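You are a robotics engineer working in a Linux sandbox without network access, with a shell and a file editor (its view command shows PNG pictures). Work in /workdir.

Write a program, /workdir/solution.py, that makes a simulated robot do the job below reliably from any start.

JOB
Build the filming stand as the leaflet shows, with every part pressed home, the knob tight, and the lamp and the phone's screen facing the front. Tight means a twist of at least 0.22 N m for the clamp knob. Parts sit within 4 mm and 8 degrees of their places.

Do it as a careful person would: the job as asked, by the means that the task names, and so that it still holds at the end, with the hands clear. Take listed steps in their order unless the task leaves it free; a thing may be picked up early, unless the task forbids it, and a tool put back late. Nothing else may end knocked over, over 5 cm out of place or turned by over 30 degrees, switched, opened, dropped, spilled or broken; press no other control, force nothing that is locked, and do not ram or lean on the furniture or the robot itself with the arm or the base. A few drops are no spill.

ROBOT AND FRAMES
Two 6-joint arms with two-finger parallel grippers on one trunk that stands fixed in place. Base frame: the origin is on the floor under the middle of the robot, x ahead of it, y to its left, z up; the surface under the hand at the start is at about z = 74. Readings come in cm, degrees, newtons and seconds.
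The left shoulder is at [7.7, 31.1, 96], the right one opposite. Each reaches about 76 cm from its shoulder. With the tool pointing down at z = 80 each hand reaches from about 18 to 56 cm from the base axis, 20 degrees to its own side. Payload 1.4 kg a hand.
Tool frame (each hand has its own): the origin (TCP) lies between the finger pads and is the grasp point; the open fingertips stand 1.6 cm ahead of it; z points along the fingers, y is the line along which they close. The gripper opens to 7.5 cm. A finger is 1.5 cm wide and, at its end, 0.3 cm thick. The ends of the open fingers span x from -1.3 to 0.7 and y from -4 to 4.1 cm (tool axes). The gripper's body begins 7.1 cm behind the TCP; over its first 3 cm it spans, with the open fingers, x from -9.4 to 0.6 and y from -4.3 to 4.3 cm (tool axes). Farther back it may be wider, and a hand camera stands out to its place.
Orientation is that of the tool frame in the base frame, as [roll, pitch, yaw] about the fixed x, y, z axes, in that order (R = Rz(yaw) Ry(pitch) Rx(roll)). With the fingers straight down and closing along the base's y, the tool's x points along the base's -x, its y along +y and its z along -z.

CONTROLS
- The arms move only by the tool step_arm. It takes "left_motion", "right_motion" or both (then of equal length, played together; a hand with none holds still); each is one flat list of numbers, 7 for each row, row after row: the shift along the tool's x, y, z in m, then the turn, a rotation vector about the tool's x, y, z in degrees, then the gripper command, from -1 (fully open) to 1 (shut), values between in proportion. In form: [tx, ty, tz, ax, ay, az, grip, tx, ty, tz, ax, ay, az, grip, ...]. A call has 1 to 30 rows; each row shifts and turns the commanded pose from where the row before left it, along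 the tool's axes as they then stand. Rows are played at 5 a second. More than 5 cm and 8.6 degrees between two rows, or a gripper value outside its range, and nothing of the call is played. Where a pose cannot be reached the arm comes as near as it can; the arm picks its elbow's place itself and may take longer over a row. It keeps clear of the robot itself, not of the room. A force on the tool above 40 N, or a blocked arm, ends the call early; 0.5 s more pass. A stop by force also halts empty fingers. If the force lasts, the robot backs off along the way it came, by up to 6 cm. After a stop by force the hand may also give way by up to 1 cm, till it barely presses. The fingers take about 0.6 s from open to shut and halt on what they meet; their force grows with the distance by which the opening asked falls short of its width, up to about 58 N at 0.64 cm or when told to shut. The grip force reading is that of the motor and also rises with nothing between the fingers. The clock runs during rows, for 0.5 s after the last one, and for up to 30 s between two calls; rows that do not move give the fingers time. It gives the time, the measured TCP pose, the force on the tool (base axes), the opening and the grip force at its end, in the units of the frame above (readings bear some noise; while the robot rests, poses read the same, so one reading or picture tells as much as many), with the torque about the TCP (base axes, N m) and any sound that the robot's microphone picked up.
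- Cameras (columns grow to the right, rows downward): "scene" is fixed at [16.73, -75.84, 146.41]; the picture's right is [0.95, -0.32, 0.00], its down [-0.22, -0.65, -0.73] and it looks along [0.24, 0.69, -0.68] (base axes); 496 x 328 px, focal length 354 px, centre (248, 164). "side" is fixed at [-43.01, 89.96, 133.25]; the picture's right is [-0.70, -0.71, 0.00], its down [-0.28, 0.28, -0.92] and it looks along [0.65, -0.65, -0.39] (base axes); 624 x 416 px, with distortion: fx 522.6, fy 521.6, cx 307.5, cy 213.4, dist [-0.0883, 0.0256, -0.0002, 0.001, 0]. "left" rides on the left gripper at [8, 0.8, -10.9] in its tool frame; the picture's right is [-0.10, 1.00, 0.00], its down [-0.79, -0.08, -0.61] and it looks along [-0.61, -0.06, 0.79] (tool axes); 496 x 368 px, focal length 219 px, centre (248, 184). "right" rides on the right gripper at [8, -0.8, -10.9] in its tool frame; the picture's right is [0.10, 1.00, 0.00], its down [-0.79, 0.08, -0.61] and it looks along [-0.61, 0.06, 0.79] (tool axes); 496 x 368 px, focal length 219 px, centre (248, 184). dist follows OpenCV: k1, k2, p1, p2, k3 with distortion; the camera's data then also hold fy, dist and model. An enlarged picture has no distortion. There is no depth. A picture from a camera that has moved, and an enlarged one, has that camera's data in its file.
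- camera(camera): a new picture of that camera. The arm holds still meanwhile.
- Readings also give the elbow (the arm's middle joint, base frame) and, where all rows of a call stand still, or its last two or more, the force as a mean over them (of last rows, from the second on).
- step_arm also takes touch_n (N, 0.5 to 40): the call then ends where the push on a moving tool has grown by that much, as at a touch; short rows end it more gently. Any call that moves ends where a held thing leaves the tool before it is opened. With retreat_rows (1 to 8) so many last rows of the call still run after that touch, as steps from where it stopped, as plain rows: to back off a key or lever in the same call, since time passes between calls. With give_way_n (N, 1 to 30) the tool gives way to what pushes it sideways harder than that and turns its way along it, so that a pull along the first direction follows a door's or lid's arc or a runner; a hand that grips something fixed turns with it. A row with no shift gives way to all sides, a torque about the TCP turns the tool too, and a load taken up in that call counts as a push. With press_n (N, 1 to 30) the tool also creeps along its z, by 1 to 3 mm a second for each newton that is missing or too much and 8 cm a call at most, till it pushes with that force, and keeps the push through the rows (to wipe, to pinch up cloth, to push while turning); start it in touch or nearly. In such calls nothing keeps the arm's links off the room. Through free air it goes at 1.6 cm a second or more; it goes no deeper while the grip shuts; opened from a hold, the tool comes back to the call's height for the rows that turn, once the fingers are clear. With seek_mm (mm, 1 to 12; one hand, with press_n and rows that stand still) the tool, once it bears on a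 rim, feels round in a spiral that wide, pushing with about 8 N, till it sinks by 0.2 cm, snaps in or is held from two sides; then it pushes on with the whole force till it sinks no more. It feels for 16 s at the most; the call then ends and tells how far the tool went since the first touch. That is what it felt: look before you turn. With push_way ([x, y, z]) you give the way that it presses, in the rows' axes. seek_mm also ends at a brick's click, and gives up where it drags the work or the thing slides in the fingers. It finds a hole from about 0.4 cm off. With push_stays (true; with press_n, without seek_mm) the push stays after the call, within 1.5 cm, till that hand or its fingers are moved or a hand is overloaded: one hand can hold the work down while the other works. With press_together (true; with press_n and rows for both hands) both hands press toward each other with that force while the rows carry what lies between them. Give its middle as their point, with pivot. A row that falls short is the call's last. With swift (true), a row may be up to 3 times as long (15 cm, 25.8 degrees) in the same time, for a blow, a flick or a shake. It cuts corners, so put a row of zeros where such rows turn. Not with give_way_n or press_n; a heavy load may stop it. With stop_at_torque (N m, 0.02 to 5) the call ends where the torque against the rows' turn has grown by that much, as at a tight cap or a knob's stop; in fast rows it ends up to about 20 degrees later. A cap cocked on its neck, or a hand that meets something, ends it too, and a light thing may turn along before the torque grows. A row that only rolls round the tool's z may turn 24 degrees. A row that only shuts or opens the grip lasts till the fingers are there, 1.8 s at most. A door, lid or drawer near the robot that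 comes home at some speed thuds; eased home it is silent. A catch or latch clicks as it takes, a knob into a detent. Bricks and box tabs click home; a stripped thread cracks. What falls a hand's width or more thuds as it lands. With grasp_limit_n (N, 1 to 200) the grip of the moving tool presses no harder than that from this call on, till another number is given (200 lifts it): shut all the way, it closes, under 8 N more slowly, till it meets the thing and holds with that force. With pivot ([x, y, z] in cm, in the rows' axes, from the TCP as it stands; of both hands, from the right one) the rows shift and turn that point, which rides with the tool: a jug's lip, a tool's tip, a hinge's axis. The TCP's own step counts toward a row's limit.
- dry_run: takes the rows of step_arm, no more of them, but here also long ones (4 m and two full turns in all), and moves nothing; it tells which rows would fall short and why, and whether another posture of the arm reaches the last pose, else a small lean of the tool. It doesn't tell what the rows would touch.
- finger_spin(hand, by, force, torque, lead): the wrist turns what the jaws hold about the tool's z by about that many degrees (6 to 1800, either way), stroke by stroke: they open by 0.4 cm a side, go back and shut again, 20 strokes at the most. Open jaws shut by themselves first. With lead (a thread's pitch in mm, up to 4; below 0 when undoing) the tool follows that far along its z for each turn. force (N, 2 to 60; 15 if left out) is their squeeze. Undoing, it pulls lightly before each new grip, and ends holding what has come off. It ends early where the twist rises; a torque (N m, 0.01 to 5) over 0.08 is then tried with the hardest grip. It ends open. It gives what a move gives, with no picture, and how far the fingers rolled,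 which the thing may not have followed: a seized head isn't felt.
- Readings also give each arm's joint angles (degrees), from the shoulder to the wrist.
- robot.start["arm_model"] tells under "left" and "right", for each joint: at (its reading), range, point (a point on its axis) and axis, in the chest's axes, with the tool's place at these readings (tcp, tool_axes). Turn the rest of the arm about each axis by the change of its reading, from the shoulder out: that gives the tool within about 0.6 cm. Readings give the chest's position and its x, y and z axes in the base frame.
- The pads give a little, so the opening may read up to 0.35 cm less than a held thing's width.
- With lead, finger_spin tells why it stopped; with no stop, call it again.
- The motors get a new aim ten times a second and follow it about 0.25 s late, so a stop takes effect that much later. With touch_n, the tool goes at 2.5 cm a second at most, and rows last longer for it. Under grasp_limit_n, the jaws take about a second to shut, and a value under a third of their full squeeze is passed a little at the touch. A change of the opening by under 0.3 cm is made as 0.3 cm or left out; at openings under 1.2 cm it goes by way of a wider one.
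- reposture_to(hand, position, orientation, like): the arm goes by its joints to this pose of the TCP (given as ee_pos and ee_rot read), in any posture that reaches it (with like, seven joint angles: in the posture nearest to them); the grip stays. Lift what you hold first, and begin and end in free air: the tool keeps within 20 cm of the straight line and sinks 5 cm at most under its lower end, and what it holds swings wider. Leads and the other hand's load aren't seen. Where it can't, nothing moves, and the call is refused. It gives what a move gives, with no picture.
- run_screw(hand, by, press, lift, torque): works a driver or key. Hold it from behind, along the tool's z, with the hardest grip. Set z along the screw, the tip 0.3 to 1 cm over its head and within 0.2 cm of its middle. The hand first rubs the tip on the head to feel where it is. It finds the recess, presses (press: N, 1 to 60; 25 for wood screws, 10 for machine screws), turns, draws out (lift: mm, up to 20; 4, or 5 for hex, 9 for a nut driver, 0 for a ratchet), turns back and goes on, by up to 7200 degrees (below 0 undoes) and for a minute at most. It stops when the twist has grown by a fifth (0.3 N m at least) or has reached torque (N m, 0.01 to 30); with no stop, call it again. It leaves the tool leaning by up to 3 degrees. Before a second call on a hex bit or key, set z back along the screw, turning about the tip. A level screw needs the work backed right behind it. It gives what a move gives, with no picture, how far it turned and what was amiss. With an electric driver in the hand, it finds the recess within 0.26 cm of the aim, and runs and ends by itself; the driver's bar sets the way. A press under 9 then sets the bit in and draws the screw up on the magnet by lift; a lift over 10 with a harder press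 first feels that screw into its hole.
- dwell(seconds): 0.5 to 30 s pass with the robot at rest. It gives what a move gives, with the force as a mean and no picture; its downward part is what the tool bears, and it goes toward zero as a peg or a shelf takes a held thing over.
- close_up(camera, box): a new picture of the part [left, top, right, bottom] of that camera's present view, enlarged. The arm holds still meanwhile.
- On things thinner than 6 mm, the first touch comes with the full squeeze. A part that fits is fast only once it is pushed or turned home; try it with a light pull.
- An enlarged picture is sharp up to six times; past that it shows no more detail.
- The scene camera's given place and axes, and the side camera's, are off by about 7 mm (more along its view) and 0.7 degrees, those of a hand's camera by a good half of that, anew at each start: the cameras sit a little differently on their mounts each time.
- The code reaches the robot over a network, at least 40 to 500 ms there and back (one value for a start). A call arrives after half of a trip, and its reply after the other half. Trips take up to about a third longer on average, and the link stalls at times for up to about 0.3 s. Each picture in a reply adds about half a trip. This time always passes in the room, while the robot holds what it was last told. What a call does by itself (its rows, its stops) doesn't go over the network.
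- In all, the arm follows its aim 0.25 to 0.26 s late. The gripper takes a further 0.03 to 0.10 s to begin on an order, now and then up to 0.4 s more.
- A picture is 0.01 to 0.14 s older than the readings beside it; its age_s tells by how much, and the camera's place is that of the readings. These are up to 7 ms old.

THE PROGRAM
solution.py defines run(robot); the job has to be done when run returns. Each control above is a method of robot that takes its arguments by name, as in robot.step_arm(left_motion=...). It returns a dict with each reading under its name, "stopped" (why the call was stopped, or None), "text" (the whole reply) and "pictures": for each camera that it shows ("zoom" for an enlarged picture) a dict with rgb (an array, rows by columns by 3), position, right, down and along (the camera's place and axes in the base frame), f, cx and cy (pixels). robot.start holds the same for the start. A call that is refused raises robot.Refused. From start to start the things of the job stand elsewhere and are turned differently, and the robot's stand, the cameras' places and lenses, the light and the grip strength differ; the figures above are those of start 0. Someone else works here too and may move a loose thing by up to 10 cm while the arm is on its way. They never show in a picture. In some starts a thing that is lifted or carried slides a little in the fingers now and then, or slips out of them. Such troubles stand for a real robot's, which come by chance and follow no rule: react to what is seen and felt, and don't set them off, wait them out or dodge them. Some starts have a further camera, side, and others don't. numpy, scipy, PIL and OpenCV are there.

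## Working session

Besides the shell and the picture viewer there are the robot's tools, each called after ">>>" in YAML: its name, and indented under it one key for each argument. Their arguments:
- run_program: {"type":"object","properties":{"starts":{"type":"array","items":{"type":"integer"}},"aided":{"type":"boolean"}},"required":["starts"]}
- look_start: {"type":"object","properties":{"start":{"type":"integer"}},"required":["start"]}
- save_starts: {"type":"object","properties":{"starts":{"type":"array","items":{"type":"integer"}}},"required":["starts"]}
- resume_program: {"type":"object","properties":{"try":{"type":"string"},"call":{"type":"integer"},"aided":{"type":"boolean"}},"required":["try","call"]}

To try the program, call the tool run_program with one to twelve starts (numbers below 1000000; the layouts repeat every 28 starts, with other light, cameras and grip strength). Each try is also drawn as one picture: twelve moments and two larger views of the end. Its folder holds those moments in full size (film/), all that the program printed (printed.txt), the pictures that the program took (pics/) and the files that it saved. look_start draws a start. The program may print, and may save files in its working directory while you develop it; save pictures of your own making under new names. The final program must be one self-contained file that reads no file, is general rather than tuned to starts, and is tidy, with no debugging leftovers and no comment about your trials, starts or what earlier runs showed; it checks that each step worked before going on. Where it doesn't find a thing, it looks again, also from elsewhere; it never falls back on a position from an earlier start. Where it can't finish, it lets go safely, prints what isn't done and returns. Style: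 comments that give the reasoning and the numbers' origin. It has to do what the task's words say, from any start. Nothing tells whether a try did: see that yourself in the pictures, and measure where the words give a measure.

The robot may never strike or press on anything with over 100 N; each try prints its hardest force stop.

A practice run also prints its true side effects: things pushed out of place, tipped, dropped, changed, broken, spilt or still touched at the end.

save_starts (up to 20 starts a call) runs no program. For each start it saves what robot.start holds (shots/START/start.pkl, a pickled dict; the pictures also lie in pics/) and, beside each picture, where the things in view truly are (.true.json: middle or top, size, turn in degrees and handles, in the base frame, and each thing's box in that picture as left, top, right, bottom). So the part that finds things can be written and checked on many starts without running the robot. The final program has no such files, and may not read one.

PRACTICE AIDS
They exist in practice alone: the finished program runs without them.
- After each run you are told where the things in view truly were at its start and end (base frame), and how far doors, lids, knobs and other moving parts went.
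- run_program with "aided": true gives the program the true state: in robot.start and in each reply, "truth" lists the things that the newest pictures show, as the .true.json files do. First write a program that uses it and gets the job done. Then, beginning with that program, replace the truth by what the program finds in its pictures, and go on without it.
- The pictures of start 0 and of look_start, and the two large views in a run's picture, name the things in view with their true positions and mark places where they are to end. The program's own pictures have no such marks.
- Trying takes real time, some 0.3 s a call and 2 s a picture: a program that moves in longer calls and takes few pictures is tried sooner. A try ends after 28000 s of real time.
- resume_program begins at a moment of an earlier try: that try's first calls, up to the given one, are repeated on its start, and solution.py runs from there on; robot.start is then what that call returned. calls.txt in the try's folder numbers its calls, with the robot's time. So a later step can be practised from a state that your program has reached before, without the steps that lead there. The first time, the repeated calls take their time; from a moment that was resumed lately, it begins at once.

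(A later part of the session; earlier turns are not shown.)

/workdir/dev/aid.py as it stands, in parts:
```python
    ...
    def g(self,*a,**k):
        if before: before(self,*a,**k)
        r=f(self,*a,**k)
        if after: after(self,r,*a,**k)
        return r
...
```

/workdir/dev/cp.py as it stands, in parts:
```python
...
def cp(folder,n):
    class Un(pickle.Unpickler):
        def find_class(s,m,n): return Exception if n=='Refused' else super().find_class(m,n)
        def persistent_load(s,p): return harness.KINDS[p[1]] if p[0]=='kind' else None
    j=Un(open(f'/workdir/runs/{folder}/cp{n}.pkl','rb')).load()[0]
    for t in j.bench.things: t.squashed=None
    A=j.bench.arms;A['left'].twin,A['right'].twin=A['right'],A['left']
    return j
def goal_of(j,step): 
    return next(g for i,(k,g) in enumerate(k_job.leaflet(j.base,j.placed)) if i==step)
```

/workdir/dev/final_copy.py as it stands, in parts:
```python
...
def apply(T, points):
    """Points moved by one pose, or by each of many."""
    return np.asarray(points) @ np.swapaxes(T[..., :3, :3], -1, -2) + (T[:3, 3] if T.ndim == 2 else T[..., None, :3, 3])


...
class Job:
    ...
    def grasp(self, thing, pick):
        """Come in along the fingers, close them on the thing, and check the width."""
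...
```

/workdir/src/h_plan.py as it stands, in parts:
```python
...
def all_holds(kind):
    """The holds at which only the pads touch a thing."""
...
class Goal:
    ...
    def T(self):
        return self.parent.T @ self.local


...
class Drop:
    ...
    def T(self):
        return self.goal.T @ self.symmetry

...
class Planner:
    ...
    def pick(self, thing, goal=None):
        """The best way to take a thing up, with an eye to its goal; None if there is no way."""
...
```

```bash
cd /workdir; sed -n 1,300p src/h_*.py
```

```text
from g_bench import *

# --------------------------------------------------------------------------------------
# Choosing how to take a thing up, and how to get it from there into a grasp that suits its
# goal: directly, by passing it to the other hand, or by putting it down somewhere handier.
# Costs are plain numbers: about 1 for an easy move, infinite if blocked or out of reach.
# --------------------------------------------------------------------------------------
BACK, STAND_OFF = 3.5, 9.0  # a hand comes in and leaves along its fingers from this far: at the table, at the other hand
REGRASP, PASS, PUT = 2.5, 1.5, 5.0
SKEWS = np.array([40, 10, 46, 0.9, 0.9])  # how far a pinch may be off square, in degrees and cm; pads hold to some 45 degrees


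class Holds:
    """Tool poses in a thing's frame, each with the width that it grips and a cost."""

    def __init__(self, poses, widths, costs):
        self.poses, self.widths, self.costs = np.array(poses), np.array(widths), np.array(costs, float)

    def __getitem__(self, index):
        return Holds(self.poses[index], self.widths[index], self.costs[index])

    def __len__(self):
        return len(self.poses)

    def costing(self, costs):
        return Holds(self.poses, self.widths, costs)

    def varied(self, count, kind):
        """Indices of the cheapest few that are unlike each other."""
        order, chosen = np.argsort(self.costs)[:np.isfinite(self.costs).sum()], []
        marks = apply(self.poses, np.array([(0, 0, 0), (0, 0, -4), (3, 0, 0)]))
        while len(order) and len(chosen) < count:
            chosen.append(order[0])
            twins = apply(kind.symmetries, marks[order[0]])
            order = order[np.linalg.norm(marks[order, None] - twins, axis=-1).max(2).min(1) > 0.9]
        return np.array(chosen, int)


@functools.lru_cache(None)
def all_holds(kind):
    """The holds at which only the pads touch a thing."""
    found = []
    for (middle, axis, width, cost), way, angle in itertools.product(kind.grips, (1, -1), range(0, 360, 5)):
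        G = shift(*middle) @ swing(Y, way * axis) @ turn(Y, angle) @ shift(z=-PAD)
        points = apply(G @ np.array([shift(z=z) for z in (0.2, -1, -2.5)]), hand_points(width + 0.3))
        if (kind.body.distance(points) - HAND[:, 3]).min() > 0:
            found.append((G, width, cost))
    return Holds(*zip(*found))


def skewed(squares, skews):
    """Tool poses turned about the middle of their pads and shifted in the pads' plane."""
    motions = np.tile(np.eye(4), (len(skews), 1, 1))
    motions[:, :3, :3], motions[:, (0, 2), 3] = rotations(np.radians(skews[:, :3])), skews[:, 3:] + (0, PAD)
    return squares @ motions @ shift(z=-PAD)


def pinches(kind, poses):
    """These poses centred on what lies between the pads, and the slope at which that falls away from the fingertips."""
    x, y, z = np.moveaxis(apply(inv(poses), kind.skin), -1, 0)
    low, high, inner_low, inner_high = (sign * np.where((np.abs(x) < 0.6) & (z < tip), sign * y, -9).max(1)
                                        for tip in (1.35, 0.85) for sign in (-1, 1))
    centred = poses.copy()
    centred[:, :3, 3] += poses[:, :3, 1] * ((low + high) / 2)[:, None]
    slope = np.where((high - low > 0.8) & (high - low < 6.6), np.maximum(inner_low - low, high - inner_high) / 0.5, 9)
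    return Holds(centred, np.clip(high - low + 0.1, 0, WIDEST), np.zeros(len(poses))), slope


class Goal:
    """A pose in a parent frame, reached from above.

    The thing enters its parent depth above the pose, after passing over a stud of some height.
    It may be let go up to short above the pose. finish: "press", "turn", or "slide" for
    what slides home by its own weight. "slot" is for a long thing that goes in corner first.
    """

    def __init__(self, parent, local, depth=0.0, finish=None, short=0.0, stud=0.0):
        self.parent, self.local, self.depth, self.finish = parent, local, depth, finish
        self.short, self.rise = short, depth + stud + 1.2

    @property
    def T(self):
        return self.parent.T @ self.local


class Pick:
    """An arm, its tool's pose in the thing's frame, the width there and the opening to come in with."""

    def __init__(self, cost, arm, grasp, width, opening, ease=0.0, skewed=False):
        self.cost, self.arm, self.grasp, self.width, self.opening = cost, arm, grasp, width, opening
        self.ease, self.skewed = ease, skewed


class Drop:
    """Where an arm's load is to go: a goal, the thing's turn there, how far short it is let go, and its point that leads."""

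    def __init__(self, cost, arm, goal, symmetry=np.eye(4), short=0.0, tip=np.zeros(3)):
        self.cost, self.arm, self.goal, self.symmetry, self.short, self.tip = cost, arm, goal, symmetry, short, tip

    @property
    def T(self):
        return self.goal.T @ self.symmetry

    @property
    def mouth(self):
        return apply(self.T, self.tip) + self.goal.depth * Z

    @property
    def offset(self):
        """From where the leading point is to end, to where it is."""
        return apply(self.arm.load.T, self.tip) - apply(self.T, self.tip)

    def tool_at(self, height):
        """The tool's pose at which its load is this far above its end."""
        return shift(z=height) @ self.T @ inv(self.arm.load.local)


def slant(tools):
    return np.degrees(np.arccos(np.clip(-tools[..., 2, 2], -1, 1)))


def wrist_lever(tools):
    """How far to the side of the TCP the wrist stands."""
    return np.linalg.norm(tools[..., :2, 0] * TOOL[0] + tools[..., :2, 2] * TOOL[1], axis=-1)


def strain(arm, tools, rise=0.0, back=BACK, easy_slant=40):
    """The cost of working at each tool pose: more near the joints' limits, and more aslant."""
    room = leeway(arm.joints(tools, True))
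    good = (room > 1) & (slant(tools) < 105)
    for T in (tools[good] @ shift(z=-back), shift(z=rise) @ tools[good]):
        room[good] = np.minimum(room[good], leeway(arm.joints(T, True)))
    return np.where(good & (room > 1), 5 / np.maximum(room, 1) + (slant(tools) / easy_slant) ** 2, np.inf)


def finite(costs):
    return np.flatnonzero(np.isfinite(costs))


class Planner:
    def __init__(self, bench):
        self.bench, self.arms, self.tried = bench, list(bench.arms.values()), []

    # ---- the cost of one move, for many tool poses at once

    def crowding(self, stations, obstacles):
        """The cost of the hand's nearness to things over some stations (tool poses, openings)."""
        gap = np.full(len(stations[0][0]), 4.0)
        for tools, openings in stations:
            left = np.flatnonzero(gap > 0.05)
            gap[left] = np.minimum(gap[left], self.bench.hand_gaps(tools[left], openings[left], obstacles))
        return np.where(gap > 0.05, 0.25 / (np.abs(gap) + 0.1), np.inf)

    def reach(self, arm, tools, rise, obstacles):
        costs = strain(arm, tools, rise)
        left = finite(costs)
        costs[left[self.bench.arm_gaps(arm, arm.frames(arm.joints(tools[left], True)), obstacles, False) < 1]] = np.inf
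        return costs

    def picking(self, arm, tools, widths, obstacles):
        """The costs of taking a thing up, and the openings to come in with."""
        costs, openings = self.reach(arm, tools, 2.5, obstacles), widths.copy()
        left = finite(costs)
        tools, widths, spares = tools[left], widths[left], np.array([1.2, 0.7, 0.35])
        options = [0.4 / spare + self.crowding([(tools @ shift(z=-back), np.minimum(widths + 2 * spare, WIDEST))
                                                for back in (0, 1.5, BACK)], obstacles) for spare in spares]
        costs[left] += np.min(options, 0) + np.where(np.isfinite(self.crowding([(tools, widths)], obstacles)), 0, np.inf)
        openings[left] = np.minimum(widths + 2 * spares[np.argmin(options, 0)], WIDEST)
        tools, left = tools[np.isfinite(costs[left])], finite(costs)
        costs[left] += self.hemmed_in(tools, obstacles)
        # From over the robot's own beam, the hand's camera does not see what is taken.
        costs[left] += 6 * TRUNK.hides(tools[:, :3, 3] + 3 * Z, (tools @ arm.mount)[:, :3, 3] + 3 * Z)
        return costs, openings

    def hemmed_in(self, tools, obstacles):
        """The cost of the palm's and the camera's nearness to things, at a pose and on the way up from it.

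        They are far from what is being looked at, so they are less surely placed than the fingers.
        """
        palm, things = HAND[HAND[:, 4] == 0], [(shape, T) for shape, T in obstacles if shape is not WORK_BOARD.body]
        stations = [shift(z=up) @ tools @ shift(z=-back) for up, back in ((0, 0), (0, BACK), (3, 0), (3, BACK), (6, BACK), (10, 0))]
        gap = np.min([self.bench.gaps(apply(T, palm[:, :3]), palm[:, 3], things, False) for T in stations], 0)
        return np.where(gap > 0.05, np.interp(gap, (0, 0.4, 1.3), (16, 5.5, 0)), np.inf)

    def repeating(self, arm, tools):
        """The cost of being like grasps that have been tried before: what has failed once will likely fail again."""
        marks = np.array([(0, 0, 0), (0, 0, -8), (8, 0, -8)])
        return 5 * sum(np.linalg.norm(apply(tools, marks) - apply(T, marks), axis=-1).max(1) < 4 for other, T in self.tried if other is arm)

    def placing(self, arm, tools, widths, goal, obstacles):
        """The costs of bringing a thing down, and how far short of its place it must be let go."""
        costs = self.reach(arm, tools, goal.rise, obstacles)
        left, extra, shorts = finite(costs), np.full(len(tools), np.inf), np.zeros(len(tools))
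        for short in np.linspace(0, goal.short, 1 + math.ceil(goal.short)):
            ends = shift(z=short) @ tools[left]
            stations = [(ends @ shift(z=-back), widths[left] + 0.9) for back in (0, 1.5, BACK)]
            stations += [(shift(z=z) @ ends, widths[left]) for z in np.linspace(0, goal.rise - short, 2 + int(goal.rise / 2.5))]
            extra[left], shorts[left] = short + self.crowding(stations, obstacles), short
            left = left[np.isinf(extra[left])]
        return costs + extra, shorts

    def fitting(self, arm, kind, holds, goal, obstacles):
        """For each hold: the cost of fitting the part with it, the best of its turns, and how far short."""
        tools = (goal.T @ kind.symmetries[:, None] @ holds.poses).reshape(-1, 4, 4)
        costs = strain(arm, tools, goal.rise) + (slant(tools) / 40) ** 2
        # When there are many holds to judge, every fifth of a round thing's turns is enough.
        rank = costs.reshape(kind.turns, -1).argsort(0).argsort(0).ravel()
        left = finite(np.where(rank % (5 if kind.turns > 4 and len(holds) > 30 else 1) == 0, costs, np.inf))
        costs, shorts = np.full((2, len(tools)), np.inf)
        costs[left], shorts[left] = self.placing(arm, tools[left], np.tile(holds.widths, kind.turns)[left], goal, obstacles)
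        # With the elbow near its stretch, a slip of some degrees in the hand would put the goal out of reach.
        costs[left] += (np.maximum(60 - arm.joints(shift(z=goal.rise) @ tools[left], True)[:, 2], 0) / 15) ** 2
        costs += (slant(tools) / 40) ** 2 + REGRASP * ((wrist_lever(tools) > 7) & (goal.finish == "press"))
        costs, shorts = costs.reshape(kind.turns, -1), shorts.reshape(kind.turns, -1)
        # The hand's camera should have the mouth well within its picture, which is 40 degrees to either side.
        sight = np.degrees(np.arccos(unit(inv(holds.poses @ arm.mount)[:, :3, 3])[:, 2]))
        askew = np.abs(holds.poses[:, :3, 1] @ np.array([axis for _, axis, _, _ in kind.grips]).T).max(1) < 0.985
        best, rows = costs.argmin(0), np.arange(len(holds))
        return costs[best, rows] + 3 * np.clip((sight - 25) / 10, 0, 1) + 12 * askew, kind.symmetries[best], shorts[best, rows]

    # ---- from hand to hand

    def clashing(self, gives, takes):
        """For each pair of holds: the cost of the two hands' nearness as one comes in and the other leaves."""
        gap = np.full((len(gives), len(takes)), 4.0)
        gap[gives.poses[:, :3, 2] @ takes.poses[:, :3, 2].T > 0.6] = 0
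        for still, moving, table in ((gives, takes, gap), (takes, gives, gap.T)):
            for row, T, width in zip(table, still.poses, still.widths):
                for back in (0, 2, 5):
                    left = np.flatnonzero(row > 0.35)
                    points = apply(inv(T) @ moving.poses[left] @ shift(z=-back), hand_points(np.minimum(moving.widths[left] + 1.6, WIDEST)))
                    other = [(hand_outline(round(width, 1), True), np.eye(4))]
                    row[left] = np.minimum(row[left], self.bench.gaps(points, HAND[:, 3], other, False))
        return np.where(gap > 0.35, 0.6 / np.maximum(gap, 0.35), np.inf)

    def passing(self, giver, kind, gives, takes, count):
        """Poses of a thing between the arms, and the costs of passing it there, by pose, giver's hold and taker's hold."""
        poses = np.tile(np.eye(4), (count, 1, 1))
        turns = unit(RANDOM.normal(size=(count, 4)))
        poses[:, :3, :3] = rotations(unit(turns[:, :3]) * 2 * np.arccos(turns[:, 3:]))
        middles = RANDOM.uniform((27, -24, 84), (48, 6, 102), (count, 3))
        poses[:, :3, 3] = middles - poses[:, :3, :3] @ kind.shape.middle
        a, b = (strain(arm, poses[:, None] @ holds.poses, 0, STAND_OFF, 90)
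                for arm, holds in ((giver, gives), (giver.twin, takes)))
        a += (middles[:, 2:] - 84) / 30
        keep = np.isfinite(a.min(1) + b.min(1))
        return poses[keep], a[keep, :, None] + b[keep, None] + self.clashing(gives, takes) + takes.costs + PASS

    def takes(self, arm, kind, goal, obstacles, gives=()):
        """The holds in which an arm can fit a part best, in all of the part's turns if these are few.

        gives: the other hand's hold, if it is known; they have to leave room for it.
        """
        holds, turns = all_holds(kind), kind.symmetries[::1 + kind.turns // 12]
        if kind.turns > 4:
            holds = holds[np.abs(holds.poses[:, 1, 1]) > 0.999]
        holds = holds.costing(holds.costs + self.fitting(arm, kind, holds, goal, obstacles)[0])
        holds = holds[finite(holds.costs)]
        if len(gives) and len(holds):
            holds = holds[finite(np.min([self.clashing(gives, Holds(S @ holds.poses, holds.widths, holds.costs))[0] for S in turns], 0))]
        holds = holds[holds.varied(10, kind)]
        return Holds((turns[:, None] @ holds.poses).reshape(-1, 4, 4), np.tile(holds.widths, len(turns)), np.tile(holds.costs, len(turns)))

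    def values(self, arm, kind, holds, goal, obstacles):
        """What it costs from each hold on to get the part fitted, by this hand or by the other."""
        values = holds.costs + self.fitting(arm, kind, holds, goal, obstacles)[0]
        if values.min(initial=np.inf) > holds.costs.min(initial=np.inf) + PASS + 4:
            some, takes = holds.varied(20, kind), self.takes(arm.twin, kind, goal, obstacles)
            if len(some) and len(takes):
                costs = self.passing(arm, kind, holds[some], takes, 900)[1].min((0, 2), initial=np.inf)
                values[some] = np.minimum(values[some], holds.costs[some] + costs)
        return values

    def meeting(self, giver, goal):
        """The best pose in which to pass the load on toward its goal, and the other hand's pick there."""
        bench, taker, kind, obstacles = self.bench, giver.twin, giver.load.kind, self.bench.obstacles()
        gives = Holds([inv(giver.load.local)], [giver.width + 0.2], [0])
        takes = self.takes(taker, kind, goal, obstacles, gives)
        if not len(takes):
            return None, None
        poses, costs = self.passing(giver, kind, gives, takes, 5000)
        j, costs = costs[:, 0].argmin(1), costs[:, 0].min(1)
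        order = np.argsort(costs)[:min(300, np.isfinite(costs).sum())]
        poses, j, costs = poses[order], j[order], costs[order]
        gap, balls = bench.thing_gaps(kind, poses, obstacles), []
        for arm, tools in ((giver, poses @ gives.poses), (taker, poses @ takes.poses[j])):
            for back in (STAND_OFF, 0):
                frames = arm.frames(arm.joints(tools @ shift(z=-back), True))
                gap = np.min([gap, bench.arm_gaps(arm, frames, obstacles, False), bench.hand_gaps(frames[:, 6], WIDEST, obstacles)], 0)
            balls.append(arm_balls(frames))
        # Leaving out the fingers, the arms have to stay as far apart as the robot itself would keep them.
        bodies = np.arange(len(BALL_RADII)) != FINGER_BALL
        apart_by = ball_gaps(*balls)[:, bodies][:, :, bodies]
        costs += np.where((gap > 2) & (apart_by.min((1, 2), initial=9) > -1), 2 / np.maximum(gap, 2), np.inf)
        if np.isinf(costs.min(initial=np.inf)):
            return None, None
        k = costs.argmin()
        return poses[k], Pick(costs[k], taker, takes.poses[j[k]], takes.widths[j[k]], min(takes.widths[j[k]] + 1.6, WIDEST))

    # ---- whole moves
```

```bash
cd /workdir; cat src/j_*.py; sed -n 1,47p src/d_*.py
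```

```text
from i_search import *

# --------------------------------------------------------------------------------------
# Where to look: over the whole table at first, then closely at each thing before it is taken.
# --------------------------------------------------------------------------------------
LANDMARKS = [PARTS_BLOCK, PHONE_BLOCK, BASE, LONG_ARM, MEDIUM_ARM, SHORT_ARM]
SMALL_PARTS = [KNOB, SLEEVE, SLEEVE, SLEEVE, WINDSCREEN, REMOTE, LAMP, CRADLE, COLUMN, MICROPHONE]
BULKY = (PARTS_BLOCK, PHONE_BLOCK, PHONE)
CREEP = spread(0.8, 0.8, 0, 0, 0, 1.5)  # how far the board may be dragged along
FAINT = 0.12  # true fits score 0.2 to 0.6, chance ones seldom over 0.15
# Points in the board's frame at which the hands' cameras are aimed; each sees some 15 cm round its point.
STATIONS = [(-35, 11), (-33, -11), (-11, -11), (-11, 11), (11, 11), (11, -11), (33, -11), (35, 11)]


def patch_of_table(T, wide, deep):
    return apply(T, [(x * wide / 2, y * deep / 2, z) for x in (-1, 1) for y in (-1, 1) for z in (0, 3)])


class Scout:
    def __init__(self, bench):
        self.bench = bench

    def scene_tiles(self):
        """Enlarged pictures of the board and the table round it, from the fixed camera."""
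        return [self.bench.picture("scene", patch_of_table(self.bench.board.T @ shift(x, y), 36, 25))
                for x in (-36, 0, 36) for y in (-11, 14)]

    def hand_views(self, points, avoid=(), margin=16):
        bench, views = self.bench, []
        for point in points:
            try:
                arm = bench.go_look(point, 38, avoid)
                views.append(bench.keep(bench.picture(arm.side, point[None], margin)))
            except Trouble as trouble:
                print(f"Leaving out a view: {trouble}.")
        return views

    def stations(self, further=1.0):
        return apply(self.bench.board.T, [(further * x, further * y, 0) for x, y in STATIONS])

    def locate_board(self):
        bench = self.bench
        for name in sorted(bench.eyes.keys() - SIDES):
            search = Search(bench, [bench.picture(name)])
            share, T = find_board(search.clues[0])
            if share > 0.3:
                result = fit([search.clues[0].view], [(WORK_BOARD.shape, np.eye(4))], T, spread(0.8, 0.8, 0.2, 0.3, 0.3, 1))
                return search.adopt(WORK_BOARD, result)
        raise Trouble("the work board is not to be seen")

    def survey(self):
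        bench = self.bench
        bench.things = []
        # Until the things are known, the arms keep above the tallest, a column standing in its block.
        tallest = BOARD - TABLE + 16.1
        bench.unseen = [(Shape(box(70, 160, 0, tallest, "black"), None), shift(52, 0, TABLE))]
        for arm in bench.arms.values():
            bench.calibrate_eye(arm)
            bench.park(arm)
        board = self.locate_board()
        leaflet_zone = Shape(box(120, 20, 0, 27, "black", (0, 38)), None), board.T
        bench.unseen = [(Shape(box(120, 44, 0, tallest, "black", (0, 8)), None), board.T), leaflet_zone]
        views = self.scene_tiles()
        if bench.picture("scene").unhidden(self.stations(), []).mean() < 0.8:
            # A parked arm is in the camera's way; stretched forward, it hides another part of the board.
            arm = bench.arms["left" if bench.eyes["scene"].T[1, 3] > 0 else "right"]
            bench.stretch(arm)
            views += self.scene_tiles()
        self.clear_up(*self.take_stock(views, self.hand_views(self.stations())))
        bench.unseen = [] if bench.all(LEAFLET) else [leaflet_zone]
        for thing in bench.things:
            if thing is not board and bench.loose(thing):
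                bench.lay(thing)

    def calibrate(self, groups):
        """Correct the cameras and the arms' readings by the large things, which all lie flat on the board.

        Each group of views is searched by itself. Sightings that agree are of one thing and tie their
        cameras together; one that agrees with no other, as a wrong one would, stays by itself.
        """
        bench, sightings, marks = self.bench, [], []
        for views in groups:
            search = Search(bench, views, askew=2.5 * (views[0].name in SIDES))
            for kind in LANDMARKS:
                result = search.best(kind)
                for view in search.showing(kind, result.T)[:1] if result.score > 0.19 else ():
                    sightings.append((result, kind, view, inv(view.camera) @ result.T))
        for result, kind, view, seen in sorted(sightings, key=lambda sighting: -sighting[0].score):
            T = view.eye.T @ seen
            # From so far, a thing's range and lean are much less sure than its place in the picture.
            floor, sight = spread(0.08, 0.08, 0.08, 1.5, 1.5, 0.6), T[:3, 3] - view.eye.T[:3, 3]
            floor[:3, :3] += (0.015 * norm(sight) / min(norm(sight), 110)) ** 2 * np.outer(sight, sight)
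            flat = shift(*T[:2, 3], BOARD) @ turn(Z, heading(T[:, 0]))
            marks.append(Thing(kind, bench.room, flat, spread(5, 5, 0.05, 0.2, 0.2, 10)))
            for mark in marks:
                H, off = mark.jacobian(T[:3, 3]) - view.eye.jacobian(T[:3, 3]), between(mark.T, T)
                if mark.kind is kind and off @ inv(bench.belief.covariance(H) + result.cov + floor) @ off < 22:
                    bench.belief.update(H, inv(result.cov), inv(result.cov) @ off, floor)
                    mark.sure |= result.score > 0.3
                    break
        # A view that has shown nothing by itself may do so now that it is known what to look for, and where.
        for (view,), mark in itertools.product(groups[1:], marks):
            if mark.sure and all(view is not sighting[2] for sighting in sightings) and view.share(mark.kind, mark.T) > 0.4:
                bench.observe(view, mark, least=0.6)

    def take_stock(self, far_views, near_views):
        """Find what these views show. Returns the search and the kinds that are missing."""
        self.calibrate([far_views] + [[view] for view in near_views])
        search = Search(self.bench, far_views + near_views)
        missing = search.collect(LANDMARKS, 0.2)
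        for view in near_views:
            search.check(view)
        return search, search.collect(missing + [LEAFLET] + SMALL_PARTS, FAINT)

    def clear_up(self, search, missing):
        """Take closer views of what is in doubt, and wider ones while something is missing; then seek both anew."""
        bench, dropped = self.bench, []
        for further in (1.3, 0.6, 1.0):
            doubtful = [t for t in bench.things if not t.sure and t.kind not in (WORK_BOARD, LEAFLET, PHONE)]
            lacking = set(missing) - {LEAFLET}
            if not lacking and (further == 1.0 or not doubtful):
                break
            for point, margin in [(t.middle, t.shape.reach + 5) for t in doubtful] + [(p, 16) for p in self.stations(further) if lacking]:
                eyes = [clue.view.camera[:3, 3] for clue in search.clues if clue.view.holds(clue.view.project(point), 40)]
                search.admit(self.hand_views([point], eyes[-2:], margin))
            dropped += [t for t in bench.things if t in doubtful or t.parent in doubtful]
            bench.things = [t for t in bench.things if t not in dropped]
            missing = search.collect(missing + [t.kind for t in doubtful], FAINT)
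        # An earlier doubtful fit is better than none, if its place is still free.
        for thing in dropped:
            others = [(shape, T) for shape, T in bench.hiders() if all(shape is not kind.body for kind in SUPPORTS)]
            if thing.kind in missing and bench.gaps(thing.middle[None, None], np.zeros(1), others, False)[0] > 0.5:
                missing.remove(thing.kind)
                bench.things += [t for t in dropped if t is thing or t.parent is thing]

    def look_for(self, thing, views, doubted=()):
        """Seek a thing in some views and believe a fair fit; the doubted things are not taken as known."""
        bench, known = self.bench, self.bench.things
        bench.things = [t for t in known if t is not thing and t not in doubted and not bench.rides_on(t, thing)]
        try:
            search = Search(bench, views, thing.tumbled)
            result = search.best(thing.kind, thing.T)
            if result.score > FAINT:
                search.adopt(thing.kind, result, thing)
                bench.lay(thing)
        finally:
            bench.things = known
        return result

    def follow_board(self):
        """The board is loose, and may have crept along with the base. Its ends show that best, with what stands on them."""
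        bench, board = self.bench, self.bench.board
        for name, x in itertools.product(bench.eyes.keys() - SIDES, (-27, 27)):
            bench.observe(bench.picture(name, patch_of_table(board.T @ shift(x), 34, 39)), board, CREEP)

    def look_round(self, arm, thing):
        """See the large things near a thing from the same place, since the hand has to pass them closely."""
        bench = self.bench
        near = [t for t in bench.things if t.kind in BULKY and t is not thing and bench.loose(t) and norm(t.middle - thing.middle) < 20]
        view = bench.picture(arm.side) if near else None
        for other in near:
            bench.observe(view, other, CREEP, least=0.5)

    def confirm(self, thing):
        """Look at a thing from near, and from further sides while it is not clear how it lies."""
        bench, kind, views = self.bench, thing.kind, []
        while len(views) < 3:
            arm = bench.go_look(thing.middle, 21 + kind.shape.reach / 2, [view.camera[:3, 3] for view in views])
            views.append(bench.keep(bench.picture(arm.side, thing.corners, 4)))
            bench.observe(views[-1], thing, NUDGE if len(views) == 1 else None, least=0.5)
            result = self.look_for(thing, views)
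            if result.score > 0.25 and result.clear or result.score < FAINT and len(views) > 1:
                break
        self.look_round(arm, thing)
        return result.score > FAINT

    def seek(self, thing):
        """Find a thing that is not where it was thought to be: nearby at first, then anywhere, then from other sides."""
        bench, here, eyes = self.bench, np.r_[thing.middle[:2], BOARD], []
        for points in ([here], self.stations(), self.stations(1.3)):
            views = self.hand_views(points, eyes)
            eyes += [view.camera[:3, 3] for view in views]
            for arm in bench.arms.values():
                bench.park(arm)
            views += self.scene_tiles() if len(points) > 1 else [bench.picture("scene", patch_of_table(shift(*here), 28, 28))]
            # What has only been seen from afar may be this very thing, taken for another.
            doubted = [t for t in bench.things if not (t.checked or t.sure) and t.kind in SMALL_PARTS and t.kind is not thing.kind]
            for others in ([], doubted)[:1 + bool(doubted)]:
                if self.look_for(thing, views, others).score > FAINT and self.confirm(thing):
                    return True
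        return False

    def face_phone(self, phone):
        """The phone mirrors what is round it, so its block tells best where it is. What is left is which way it faces."""
        bench, block, views, facing = self.bench, phone.parent, [], 0.0
        self.inspect(block)
        while len(views) < 4 and abs(facing) < 0.15:
            arm = bench.go_look(phone.middle, 26, [phone.middle + Z] + [view.camera[:3, 3] for view in views])
            views.append(bench.keep(bench.picture(arm.side, np.vstack([phone.corners, block.corners]), 3)))
            bench.observe(views[-1], block)
            facing = Search(bench, views).facing(PHONE, phone.T)
        phone.reset(block, phone.local @ turn(Z, 180 * (facing < 0)), SLOT_PLAY)

    def inspect(self, thing):
        """Make sure of where and how a loose thing lies."""
        if not thing.checked and thing.parent in self.bench.all(PHONE_BLOCK):
            self.face_phone(thing)
        elif not (thing.checked or self.confirm(thing) or self.seek(thing)):
            raise Trouble(f"the {thing.name} is nowhere to be seen")
        thing.checked, thing.tumbled = True, False

    def missing(self, kind):
        """Seek a thing that has not been seen at all."""
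        bench, known, sought = self.bench, list(self.bench.things), PHONE_BLOCK if kind is PHONE else kind
        thing = introduce(bench, sought, bench.board.T @ sought.rests[0], spread(2, 2, 2, 5, 5, 5))
        try:
            thing.checked = self.seek(thing)
        finally:
            bench.things = bench.things if thing.checked else known
        if not thing.checked:
            raise Trouble(f"no {kind.name} is to be seen")
        return bench.all(kind)[-1]
from c_kinematics import *

# --------------------------------------------------------------------------------------
# The kit. Sizes are measured from enlarged pictures, to about 0.2 mm. Each thing's frame has
# its origin in the middle of its underside, z up as it sits in the stand, the front at -y.
# --------------------------------------------------------------------------------------
TABLE, BOARD = 74.0, 74.6  # heights of the table top and of the work board on it
PAD = 0.7                  # the middle of a grip lies this far ahead of the TCP, 0.8 cm from the fingertips


class Kind:
    """A sort of thing: its look, a plainer body for clearance, and how it can rest and be held.

    turns: its symmetry about z. rests: the directions of its own that can point down, of which
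    the first few (steady) are safe to put it down on. grips: (middle, closing axis, width, cost).
    """

    def __init__(self, name, solids, body=None, turns=1, rests=(-Z,), steady=1, grips=(), mass=0.03, soft=False):
        self.name, self.turns, self.grips, self.mass, self.soft = name, turns, grips, mass, soft
        size = np.ptp(np.vstack([s.corners for s in solids]), axis=0).max()
        self.shape, self.body = Shape(solids, 0.12 if size < 30 else 0.5), Shape(body or solids, None)
        self.symmetries = np.array([turn(Z, 360 * k / turns) for k in range(turns)])
        self.rests = [self.resting(down) for down in rests]
        self.steady = self.rests[:steady]

    def resting(self, down):
        """Its pose on the plane z = 0 with this direction of its own pointing down."""
        R = swing(unit(np.array(down, float)), -Z)
        return shift(*-apply(R, self.shape.middle)[:2], -apply(R, self.shape.corners)[:, 2].min()) @ R

    def probes(self):
        return surface(self.body.solids, max(0.6, self.body.reach / 9))[0]

    def skin(self):
        return surface(self.body.solids, 0.4)[0]


def both_ways(middle, width, cost=0.0):
    return [(middle, X, width, cost), (middle, Y, width, cost)]


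def all_round(height, width):
    return [((0, 0, height), turn(Z, angle)[:3, 0], width, 0.0) for angle in range(0, 180, 15)]
```

```bash
cd /workdir; sed -n 300,523p src/h_*.py; cat dev/cp.py; sed -n 270,293p src/k_*.py
```

```text
    # ---- whole moves

    def skewed_holds(self, arm, thing, obstacles):
        """Pinches at a slant to a thing's faces. Where they are needed few fit, so the roomiest are varied over and over."""
        kind, plain, count = thing.kind, all_holds(thing.kind), 40000
        # A round thing rolls out from between the fingertips unless they are past its widest.
        steepest = 0.35 if kind.turns > 4 else 0.9
        which, skews = RANDOM.integers(len(plain), size=count), SKEWS * RANDOM.uniform(-1, 1, (count, 5))
        for step in (0.25, 0.2, 0.12, 0.08, 0):
            poses = skewed(plain.poses[which], skews)
            lowest = apply(thing.T @ poses, PALM[0].corners)[..., 2].min(1)
            keep = finite(np.where(lowest > TABLE, strain(arm, thing.T @ poses, 2.5), np.inf))[:1500 if step < 0.25 else 4000]
            holds, slope = pinches(kind, poses[keep])
            keep, holds, slope = keep[slope < 1.7], holds[slope < 1.7], slope[slope < 1.7]
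            tools, openings = thing.T @ holds.poses, np.minimum(holds.widths + 1.0, WIDEST)
            own = (kind.body.distance(apply(holds.poses, hand_points(holds.widths + 0.5))) - HAND[:, 3]).min(1, initial=9)
            gap = np.min([self.bench.hand_gaps(tools @ shift(z=-back), openings, obstacles) for back in (0, BACK)], 0)
            holds.costs = 4 + np.abs(skews[keep, :3]) @ (0.12, 0, 0.06) + 6 * (slope / steepest) ** 2
            faults = np.maximum(0.3 - gap, 0) + np.maximum(-own, 0)
            best = keep[np.argsort(holds.costs + strain(arm, tools, 2.5) + 20 * faults)[:150]]
            if not step or not len(best):
                return holds[(own > 0) & (slope < steepest)]
            children = np.repeat(best, 20)
            which, skews = which[np.r_[best, children]], skews[np.r_[best, children]]
            skews[len(best):] = np.clip(skews[len(best):] + step * SKEWS * RANDOM.normal(size=(len(children), 5)), -SKEWS, SKEWS)

    def pick(self, thing, goal=None):
        """The best way to take a thing up, with an eye to its goal; None if there is no way."""
        kind, options, obstacles = thing.kind, [], self.bench.obstacles(thing)
        for askew, arm in itertools.product((False, True), self.arms):
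            if askew and any(option.ease < 7 and not option.skewed for option in options):
                break
            holds = self.skewed_holds(arm, thing, obstacles) if askew else all_holds(kind)
            eases, openings = self.picking(arm, thing.T @ holds.poses, holds.widths, obstacles)
            eases += self.repeating(arm, thing.T @ holds.poses)
            left = finite(eases)
            left = left[np.argsort((eases + holds.costs)[left])[:150 if askew else None]]
            costs = (eases + holds.costs)[left]
            if goal and len(left):
                values = self.values(arm, kind, holds[left].costing(costs), goal, obstacles)
                costs = np.minimum(values, costs + PUT + 8) if kind.steady else values
            options += [Pick(cost, arm, holds.poses[i], holds.widths[i], openings[i], eases[i], askew)
                        for cost, i in zip(costs, left) if cost < np.inf]
        return min(options, key=lambda option: option.cost, default=None)

    def direct(self, arm, goal):
        """Fitting the load as it is held now."""
        held = Holds([inv(arm.load.local)], [arm.width + 0.2], [0])
        (cost,), (symmetry,), (short,) = self.fitting(arm, arm.load.kind, held, goal, self.bench.obstacles())
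        # Held by less than a centimetre of its edge, the phone swings at a touch.
        shallow = arm.load.kind is PHONE and apply(held.poses[0], PAD * Z)[2] > PHONE.shape.high[2] - 1
        return Drop(cost + 12 * shallow, arm, goal, symmetry, short)

    def spots(self, kind, rests, obstacles):
        """Poses on the board or just off its ends in which a thing can be put down, and costs: more where it is cramped."""
        board, count = self.bench.board.T, 5000
        poses = np.tile(board, (count, 1, 1))
        poses[:, :3, :3] = rotations(np.outer(RANDOM.uniform(0, 2 * math.pi, count), Z))
        poses[:, :3, 3] = apply(board, RANDOM.uniform((-54, -17.5, 0), (54, 17.5, 0), (count, 3)))
        poses = poses @ np.array(rests)[RANDOM.integers(len(rests), size=count)]
        x, y, _ = np.abs(apply(inv(board) @ poses, kind.body.corners)).T
        poses[:, 2, 3] += (BOARD - TABLE) * (x.max(0) < 42)
        poses = poses[((x.max(0) < 42) | (x.min(0) > 42.5)) & (x.max(0) < 55) & (y.max(0) < 17.5)]
        standing = [(shape, T) for shape, T in obstacles if shape is not WORK_BOARD.body] + self.bench.reserved
        probes = kind.probes[:60]
        gaps = self.bench.gaps(apply(poses, probes), np.zeros(len(probes)), standing, False)
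        return poses[gaps > 1.2], 3 / gaps[gaps > 1.2] - 0.75

    def putting(self, arm, goal=None):
        """Where to put the load down so that it can be taken up again, if there is a goal toward that."""
        bench, kind, obstacles = self.bench, arm.load.kind, self.bench.obstacles()
        grasp, spot = inv(arm.load.local), Goal(bench.room, np.eye(4), short=0.6)
        if not kind.steady:
            return None
        poses, costs = self.spots(kind, kind.steady, obstacles)

        def turns(poses):
            """Of the thing's symmetries, that which has the hand most upright."""
            return kind.symmetries[(poses[:, 2, :3] @ (kind.symmetries @ grasp)[:, :3, 2].T).argmin(1)]

        costs += strain(arm, poses @ turns(poses) @ grasp, spot.rise) + np.linalg.norm(poses[:, :3, 3] - arm.T[:3, 3], axis=1) / 60
        order = np.argsort(costs)[:min(900, np.isfinite(costs).sum())]
        poses, costs, later = poses[order], costs[order], []
        for taker in self.arms:
            for rest in kind.steady:
                holds = all_holds(kind)
                tools = shift(60, 0, TABLE) @ rest @ holds.poses
                holds = holds.costing(holds.costs + self.crowding([(tools, np.minimum(holds.widths + 1.1, WIDEST))], []))
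                holds = holds[finite(np.where(slant(tools) < 35, holds.costs, np.inf))]
                holds = holds.costing(self.values(taker, kind, holds, goal, obstacles) if goal and len(holds) else holds.costs)
                holds = holds[holds.varied(8, kind)]
                alike = poses[:, 2, :3] @ rest[2, :3] > 0.99
                later += [(taker, S @ G, width, cost + np.where(alike, strain(taker, poses @ S @ G, 2.5), np.inf), cost)
                          for G, width, cost in zip(holds.poses, holds.widths, holds.costs) for S in kind.symmetries[::1 + kind.turns // 6]]
        if not later or not len(poses):
            return None
        hopes = np.array([hope for _, _, _, hope, _ in later])
        order = np.argsort(costs + hopes.min(0))[:250]
        poses, costs, hopes = poses[order], costs[order], hopes[:, order]
        placing, shorts = self.placing(arm, poses @ turns(poses) @ grasp, np.full(len(poses), arm.width + 0.2), spot, obstacles)
        costs += placing + 4 * shorts
        onward, ranks = np.full(len(poses), np.inf), hopes.argsort(0).argsort(0)
        for (taker, G, width, hope, cost), hope, rank in zip(later, hopes, ranks):
            left = finite(np.where(rank < 4, costs + hope, np.inf))
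            picks = self.picking(taker, poses[left] @ G, np.full(len(left), width), obstacles + bench.reserved)[0]
            onward[left] = np.minimum(onward[left], picks + cost)
        best = (costs + onward).argmin()
        if np.isfinite(costs[best] + onward[best]):
            return Drop(onward[best] + PUT, arm, Goal(bench.room, poses[best]), turns(poses)[best], shorts[best])

    def lowering(self, arm):
        """For a load that cannot be put down steadily: the pose on the table from which it has least far to tip."""
        kind, obstacles, spot = arm.load.kind, self.bench.obstacles(), Goal(self.bench.room, np.eye(4), short=0.6)
        poses, costs = self.spots(kind, [kind.resting(down) for down in RANDOM.normal(size=(300, 3))], obstacles)
        placing, shorts = self.placing(arm, poses @ inv(arm.load.local), np.full(len(poses), arm.width + 0.2), spot, obstacles)
        costs += placing + 3 * apply(poses, kind.shape.middle[None])[:, 0, 2]
        if np.isfinite(costs).any():
            return Drop(costs.min(), arm, Goal(self.bench.room, poses[costs.argmin()]), short=shorts[costs.argmin()])

    def pressing(self, thing):
        """The grasp on a seated part that bends the soft wrist least under a push."""
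        holds, options = all_holds(thing.kind), []
        for arm in self.arms:
            costs, openings = self.picking(arm, thing.T @ holds.poses, holds.widths, self.bench.obstacles(thing))
            costs += wrist_lever(thing.T @ holds.poses) / 1.5 + np.linalg.norm(apply(holds.poses, PAD * Z[None])[:, 0, :2], axis=1)
            options += [Pick(costs[i], arm, holds.poses[i], holds.widths[i], openings[i]) for i in finite(costs)]
        if not options:
            raise Trouble(f"no way to press the {thing.name} home")
        return min(options, key=lambda option: option.cost)

    def stroke(self, knob):
        """The arm that can turn the knob furthest in one go, and its tool's poses round the knob, clockwise."""
        options = []
        for arm, lean in itertools.product(self.arms, (0, 10, -10, 20, -20)):
            circle = np.array([turn(Z, -angle) for angle in range(0, 720, 6)]) @ shift(z=1.3) @ turn(Y, 180 + lean) @ shift(z=-PAD)
            ends = np.flatnonzero(np.r_[True, strain(arm, knob.T @ circle, 1.0) > 1.5, True])
            k = np.diff(ends).argmax()
            options.append((np.diff(ends)[k] - abs(lean), arm, circle[ends[k]:ends[k + 1] - 1]))
        _, arm, poses = max(options, key=lambda option: option[0])
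        if len(poses) < 6:
            raise Trouble("no hand can turn the knob")
        return arm, poses

    # ---- the base

    def base_path(self, base):
        """A way to slide the base to a good site, past the blocks and past as many parts as may be.

        There it faces the robot, within 40 cm of the left arm's foot, which can then turn the knob with
        an upright hand. Returns the base's poses, or None if it is well enough where it is, and the
        parts that have to be moved out of its way.
        """
        bench, count = self.bench, 3000
        start = np.r_[apply(base.T, (*SOCKET, 0))[:2], heading(base.T[:, 0])]
        sites = RANDOM.uniform((33, 7, -96), (47, 24, -84), (count, 3))
        sites[0] = start[0], start[1], (start[2] + 270) % 360 - 270
        far = np.linalg.norm(sites[:, :2] - foot("left")[:2], axis=1)
        cost = ((sites[:, 0] - 38) / 5) ** 2 + ((sites[:, 1] - 13) / 4) ** 2 + ((sites[:, 2] + 90) / 5) ** 2 + 3 * np.maximum(far - 39, 0)
        sites[:, 2] += 360 * np.round((start[2] - sites[:, 2] + RANDOM.uniform(-25, 25, count)) / 360)
        vias = start + (sites - start) * RANDOM.random((count, 3)) + RANDOM.normal(size=(count, 3)) * (4, 4, 0)
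        vias[0], cost[0] = start, cost[0] - 1.5
        cost += (np.linalg.norm((vias - start)[:, :2], axis=1) + np.linalg.norm((sites - vias)[:, :2], axis=1)) / 15
        states = np.concatenate([np.linspace(start + 0 * vias, vias, 13), np.linspace(vias, sites, 13)[1:]]).swapaxes(0, 1)
        paths = np.tile(np.eye(4), (count * 25, 1, 1))
        paths[:, :3, :3] = rotations(np.outer(np.radians(states[..., 2]), Z))
        paths[:, :3, 3] = np.c_[states[..., :2].reshape(-1, 2), np.full(len(paths), BOARD)]
        paths = paths.reshape(count, 25, 4, 4) @ shift(*-np.array(SOCKET))
        # It may hang over the board's edge by 2 cm at the site and 4 cm on its way.
        overhang = (np.abs(apply(inv(bench.board.T) @ paths, BASE.body.corners[:8:2])[..., :2]) - (42, 17.5)).max((2, 3))
        cost += 20 * np.maximum(overhang[:, -1] - 2, 0) + 20 * np.maximum(overhang.max(1) - max(4, overhang[0, 0]), 0)
        best = np.argsort(cost)[:400]
        paths, cost, swept = paths[best], cost[best], {}
        for thing in bench.things:
            if thing.kind not in (BASE, WORK_BOARD):
                gaps = (np.abs(apply(inv(paths) @ thing.T, thing.kind.probes[:70])[..., :2]) - (10, 7)).max(-1).min(-1)
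                lack = np.maximum(np.clip(gaps[:, 0] - 0.2, 0.1, 1.2) - gaps.min(1), np.where(best == 0, 0.8, 2) - gaps[:, -1])
                if thing.kind.steady and thing.kind.grips:
                    swept[thing] = lack > 0
                    cost += 1.2 * swept[thing]
                else:
                    cost += 20 * np.maximum(lack, 0)
        k = cost.argmin()
        return paths[k] if best[k] else None, [thing for thing in swept if swept[thing][k]]

    def dragging(self, base, path):
        """The grasp that takes the base furthest along a path at the least strain, and that part of the path."""
        holds, obstacles, options = all_holds(BASE), self.bench.obstacles(base), []
        # The pads creep up the socket meanwhile, so they take a new hold after 18 cm or 90 degrees.
        path = path[np.cumsum([max(np.divide(apart(A, B), (18, 90))) for A, B in zip([path[0], *path], path)]) < 1]
        for arm in self.arms:
            costs, openings = self.picking(arm, base.T @ holds.poses, holds.widths, obstacles)
            costs += self.repeating(arm, base.T @ holds.poses) / 2
            left = finite(costs)
            for i, strains in zip(left, strain(arm, path[:, None] @ holds.poses[left], 1.0).T):
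                far = int(np.argmax(np.r_[strains, np.inf] > 4))
                cost = costs[i] + np.max(strains[:far], initial=0) + 3 * (far < len(path)) + 8 * (1 - far / len(path))
                options.append((Pick(cost, arm, holds.poses[i], holds.widths[i], openings[i]), far))
        for pick, far in sorted(options, key=lambda option: option[0].cost):
            if far > 1 and self.bench.hand_gaps(path[:far] @ pick.grasp, pick.width + 1.2, obstacles).min() > 0.5:
                return pick, path[:far]
        raise Trouble("no grasp to slide the base with")


def leaflet(base, placed):
    """The leaflet's steps in their order: each part's kind and its goal. placed: the parts already on."""
    yield REMOTE, Goal(base, shift(*FRAME, 1.2), 0.6, "slide", 0.5)
    yield COLUMN, Goal(base, shift(*SOCKET, 1.2), 2.2, "press")
    column = placed[COLUMN]
    for k, (kind, direction) in enumerate(((SHORT_ARM, 180), (LONG_ARM, 0), (MEDIUM_ARM, -90))):
        # The column has a collar up to 2.6 cm, a shaft up to 13.8 and a stud of 1.8; sleeves are 1.8 cm high, hubs 2.
        z, squared = 2.6 + 3.8 * k, nearest(column, base.T)
        yield SLEEVE, Goal(column, squared @ shift(z=z), 13.8 - z, "slide", max(0, 9 - z), 1.8)
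        yield kind, Goal(column, squared @ shift(z=z + 1.8) @ turn(Z, direction), 12.0 - z, "slide", max(0, 7 - z), 1.8)
    yield KNOB, Goal(column, shift(z=14.0), 1.6, "turn")
    for kind, arm, length in ((CRADLE, MEDIUM_ARM, 8.0), (LAMP, LONG_ARM, 11.5), (MICROPHONE, SHORT_ARM, 7.5)):
        facing = 90 * round(heading((inv(placed[arm].T) @ base.T)[:, 0]) / 90)
        yield kind, Goal(placed[arm], shift(length, 0, 0.6) @ turn(Z, facing), 1.4, "press")
    yield PHONE, Goal(placed[CRADLE], nearest(placed[CRADLE], base.T) @ shift(z=1.75), 1.65, "slot")
    yield WINDSCREEN, Goal(placed[MICROPHONE], shift(z=3.28), 2.82, "press")


def nearest(thing, T):
    """The symmetry of a thing that turns it most like a pose."""
    return min(thing.kind.symmetries, key=lambda S: apart(thing.T @ S, T)[1])
# load a checkpoint offline: j=cp('044_start68',901)
from aid import *
import harness
def cp(folder,n):
    class Un(pickle.Unpickler):
        def find_class(s,m,n): return Exception if n=='Refused' else super().find_class(m,n)
        def persistent_load(s,p): return harness.KINDS[p[1]] if p[0]=='kind' else None
    j=Un(open(f'/workdir/runs/{folder}/cp{n}.pkl','rb')).load()[0]
    for t in j.bench.things: t.squashed=None
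    A=j.bench.arms;A['left'].twin,A['right'].twin=A['right'],A['left']
    return j
def goal_of(j,step): 
    return next(g for i,(k,g) in enumerate(k_job.leaflet(j.base,j.placed)) if i==step)
            bench.lay(base)
        arm.play([arm.rest(arm.q)] * 2)
        self.let_go(arm)
        base.loosen(spread(0.6, 0.6, 1, 5, 5, 3))
        bench.rests_like(base, path[0])
        bench.board.loosen(spread(0.4, 0.4, 0, 0, 0, 0.6))

    def move_base(self):
        bench = self.bench
        self.empty_hands()
        base = self.base = self.find(BASE)
        for _ in range(8):
            self.scout.inspect(base)
            path, blocking = self.planner.base_path(base)
            bench.reserved = [(BASE.body, T) for T in ([base.T] if path is None else path[::2])]
            for thing in sorted(blocking, key=lambda t: -t.middle[2]):
                self.put_aside(thing)
            if path is None:
                break
            self.drag(base, *self.planner.dragging(base, path))
            self.scout.follow_board()
        bench.reserved = [(Shape(box(28, 20, 0, 20, "black", (2, 0)), None), base.T)]
        self.built = [base]
```

```bash
cd /workdir; grep -n "def observe" -B12 -A42 src/g_*.py; grep -n "def go_look" -A60 src/g_*.py; ls runs 2>/dev/null | tail -5; ls | head -50
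```

```text
84-        corners = [int(round(v)) for v in (*(middle - half), *(middle + half))]
85-        return self.view(name, self.robot.call("close_up", camera=name, box=corners)["pictures"]["zoom"])
86-
87-    def keep(self, view):
88-        """Pin a view's camera to the room, so that the view stays of use after the arm has moved on."""
89-        view.eye = Frame(view.eye, np.eye(4), np.zeros((6, 6)))
90-        view.eye.hand_to(self.room)
91-        return view
92-
93-    def hiders(self, *but):
94-        return [(t.kind.body, t.T) for t in self.things if t not in but and t.kind is not WORK_BOARD]
95-
96:    def observe(self, view, thing, jump=None, riders=(), least=SEEN):
97-        """Fit a thing in a view and, if enough of its edges are there, believe it. Returns the fit.
98-
99-        jump: the covariance of a slip or a push that the thing may or may not have had.
100-        riders: things that are fitted as one with it; together they are harder to mistake.
101-        """
102-        T, view.camera = thing.T, view.eye.T
103-        H = thing.jacobian(T[:3, 3]) - view.eye.jacobian(T[:3, 3])
104-        others = [(t.shape, t.T) for t in self.things if t not in (thing, *riders) and t.kind is not WORK_BOARD]
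105-        # However sharp the picture, the shapes and the lens are true to 0.15 mm across, 0.4 % in range.
106-        sight = thing.middle - view.camera[:3, 3]
107-        floor, play = spread(0.015, 0.015, 0.015, 0.15, 0.15, 0.15), 4 * SEATED * bool(riders)
108-        floor[:3, :3] += 0.004 ** 2 * np.outer(sight, sight)
109-        if self.edge_on(view, thing):
110-            floor, jump = floor + in_axes(T, spread(0.6, 0, 0.6, 0, 5, 0)), None
111-        if thing.kind.soft and isinstance(thing.parent, Arm) and view.eye is thing.parent.eye:
112-            floor[:3, :3] += 0.02 ** 2 * np.outer(sight, sight)
113-            self.see_squash(view, thing, others)
114-        prior, items = self.belief.covariance(H) + floor + play, [(t.shape, inv(T) @ t.T) for t in (thing, *riders)]
115-        result = fit([view], items, T, prior, others)
116-        if jump is not None:
117-            wider = prior + in_axes(thing.parent.T, jump)
118-            afar = max((fit([view], items, T, wider, others, start, wide=start is None) for start in (result.T, None, None)),
119-                       key=lambda option: option.support)
120-            change = between(T, afar.T)
121-            surprise = change @ inv(prior - play + afar.cov) @ change
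122-            better = afar.support > result.support + (-0.02 if surprise > 25 else 0.07)
123-            # A few edge points can be fitted almost anywhere.
124-            if better and afar.support >= least and afar.count > 35:
125-                thing.loosen(jump)
126-                result, prior = afar, wider
127-        if result.support >= least:
128-            # No picture tells how a round thing is turned about its axis.
129-            self.believe(H, T, prior, result, floor + play + in_axes(T, spread(0, 0, 0, 0, 0, 90)) * (thing.kind.turns > 4))
130-        return result
131-
132-    def edge_on(self, view, thing):
133-        """Seen from within its own plane, the phone shows little of where in that plane it is."""
134-        return thing.kind is PHONE and abs(unit(thing.middle - view.eye.T[:3, 3]) @ thing.T[:3, 1]) < 0.25
135-
136-    def see_squash(self, view, thing, others):
137-        """Foam flattens evenly between the pads, to 1.7 mm more than the opening reads, but may also keep round."""
138-        across, whole = thing.local[1, :3], thing.kind.shape
285:    def go_look(self, point, distance, avoid=(), busy=None):
286-        """Bring a hand's camera over a point, this near if it can, and unlike the eyes to avoid. A busy arm stays."""
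287-        for further in (0, 6, 12, 18):
288-            for arm, T in itertools.islice(self.viewpoints(point, distance + further, avoid, busy), 0, 9, 8):
289-                if not busy:
290-                    self.park(arm.twin)
291-                try:
292-                    self.go(arm, T)
293-                    return arm
294-                except NoWay:
295-                    continue
296-        raise Trouble("no place to look from")
061_start223
062_start224
062_start225
062_start226
062_start227
dev
l2
l3
lg
log.txt
pics
py
resume.txt
runs
s2
s4
shots
sj
solution.py
src
start0
v
```

```bash
cd /workdir; cat > dev/g1.py <<'E'
from cp import *
import h_plan, d_parts, time
from h_plan import *
j=cp('062_start227',488)
K=[t for t in j.bench.things if t.kind.name=='long arm'][0]
print(K.T.round(2))
goal=goal_of(j,5)
base=list(K.kind.grips)
for extra in ([], [((0,s*1.6,2.2),X,3.4,5) for s in (1,-1)]+[((0,s*1.6,0.3),X,3.4,5) for s in (1,-1)], [((0,s*1.7,1.2),X,3.4,5) for s in (1,-1)],[((0,s*1.7,z),X,3.4,5) for s in (1,-1) for z in (0.5,1.5)]):
    K.kind.grips=base+extra
    h_plan.all_holds.cache_clear()
    H=all_holds(K.kind)
    t=time.time()
    p=j.planner.pick(K,goal)
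    print(len(H),[int((np.abs(apply(H.poses,PAD*Z[None])[:,0]-g[0]).max(1)<0.01).sum()) for g in K.kind.grips])
    if p: print(' cost',round(p.cost,1),'ease',round(p.ease,1),p.arm.side,p.skewed,'at',apply(p.grasp,PAD*Z).round(2),'y',p.grasp[:3,1].round(2),'z',p.grasp[:3,2].round(2),round(time.time()-t,1))
E
./py dev/g1.py 2>&1 | tail -30
```

```text
[[-0.14  0.99 -0.   68.89]
 [-0.99 -0.14  0.   21.54]
 [ 0.    0.01  1.   74.45]
 [ 0.    0.    0.    1.  ]]
323 [111, 58, 52, 102]
 cost 20.4 ease 2.5 left True at [ 0.44 -0.04  1.7 ] y [ 0.46 -0.85 -0.26] z [ 0.26  0.41 -0.88] 5.7
453 [111, 58, 52, 102, 57, 57, 8, 8]
 cost 8.7 ease 1.6 left False at [ 0.  -1.6  2.2] y [-1.  0.  0.] z [ 0.    0.57 -0.82] 0.0
351 [111, 58, 52, 102, 14, 14]
 cost 20.3 ease 2.6 left True at [ 0.7  -0.03  1.73] y [ 0.46 -0.85 -0.25] z [ 0.25  0.39 -0.88] 6.1
387 [111, 58, 52, 102, 13, 19, 13, 19]
 cost 8.9 ease 2.0 left True at [-0.    2.01  2.23] y [-1.    0.   -0.01] z [ 0.01  0.68 -0.74] 5.2
```

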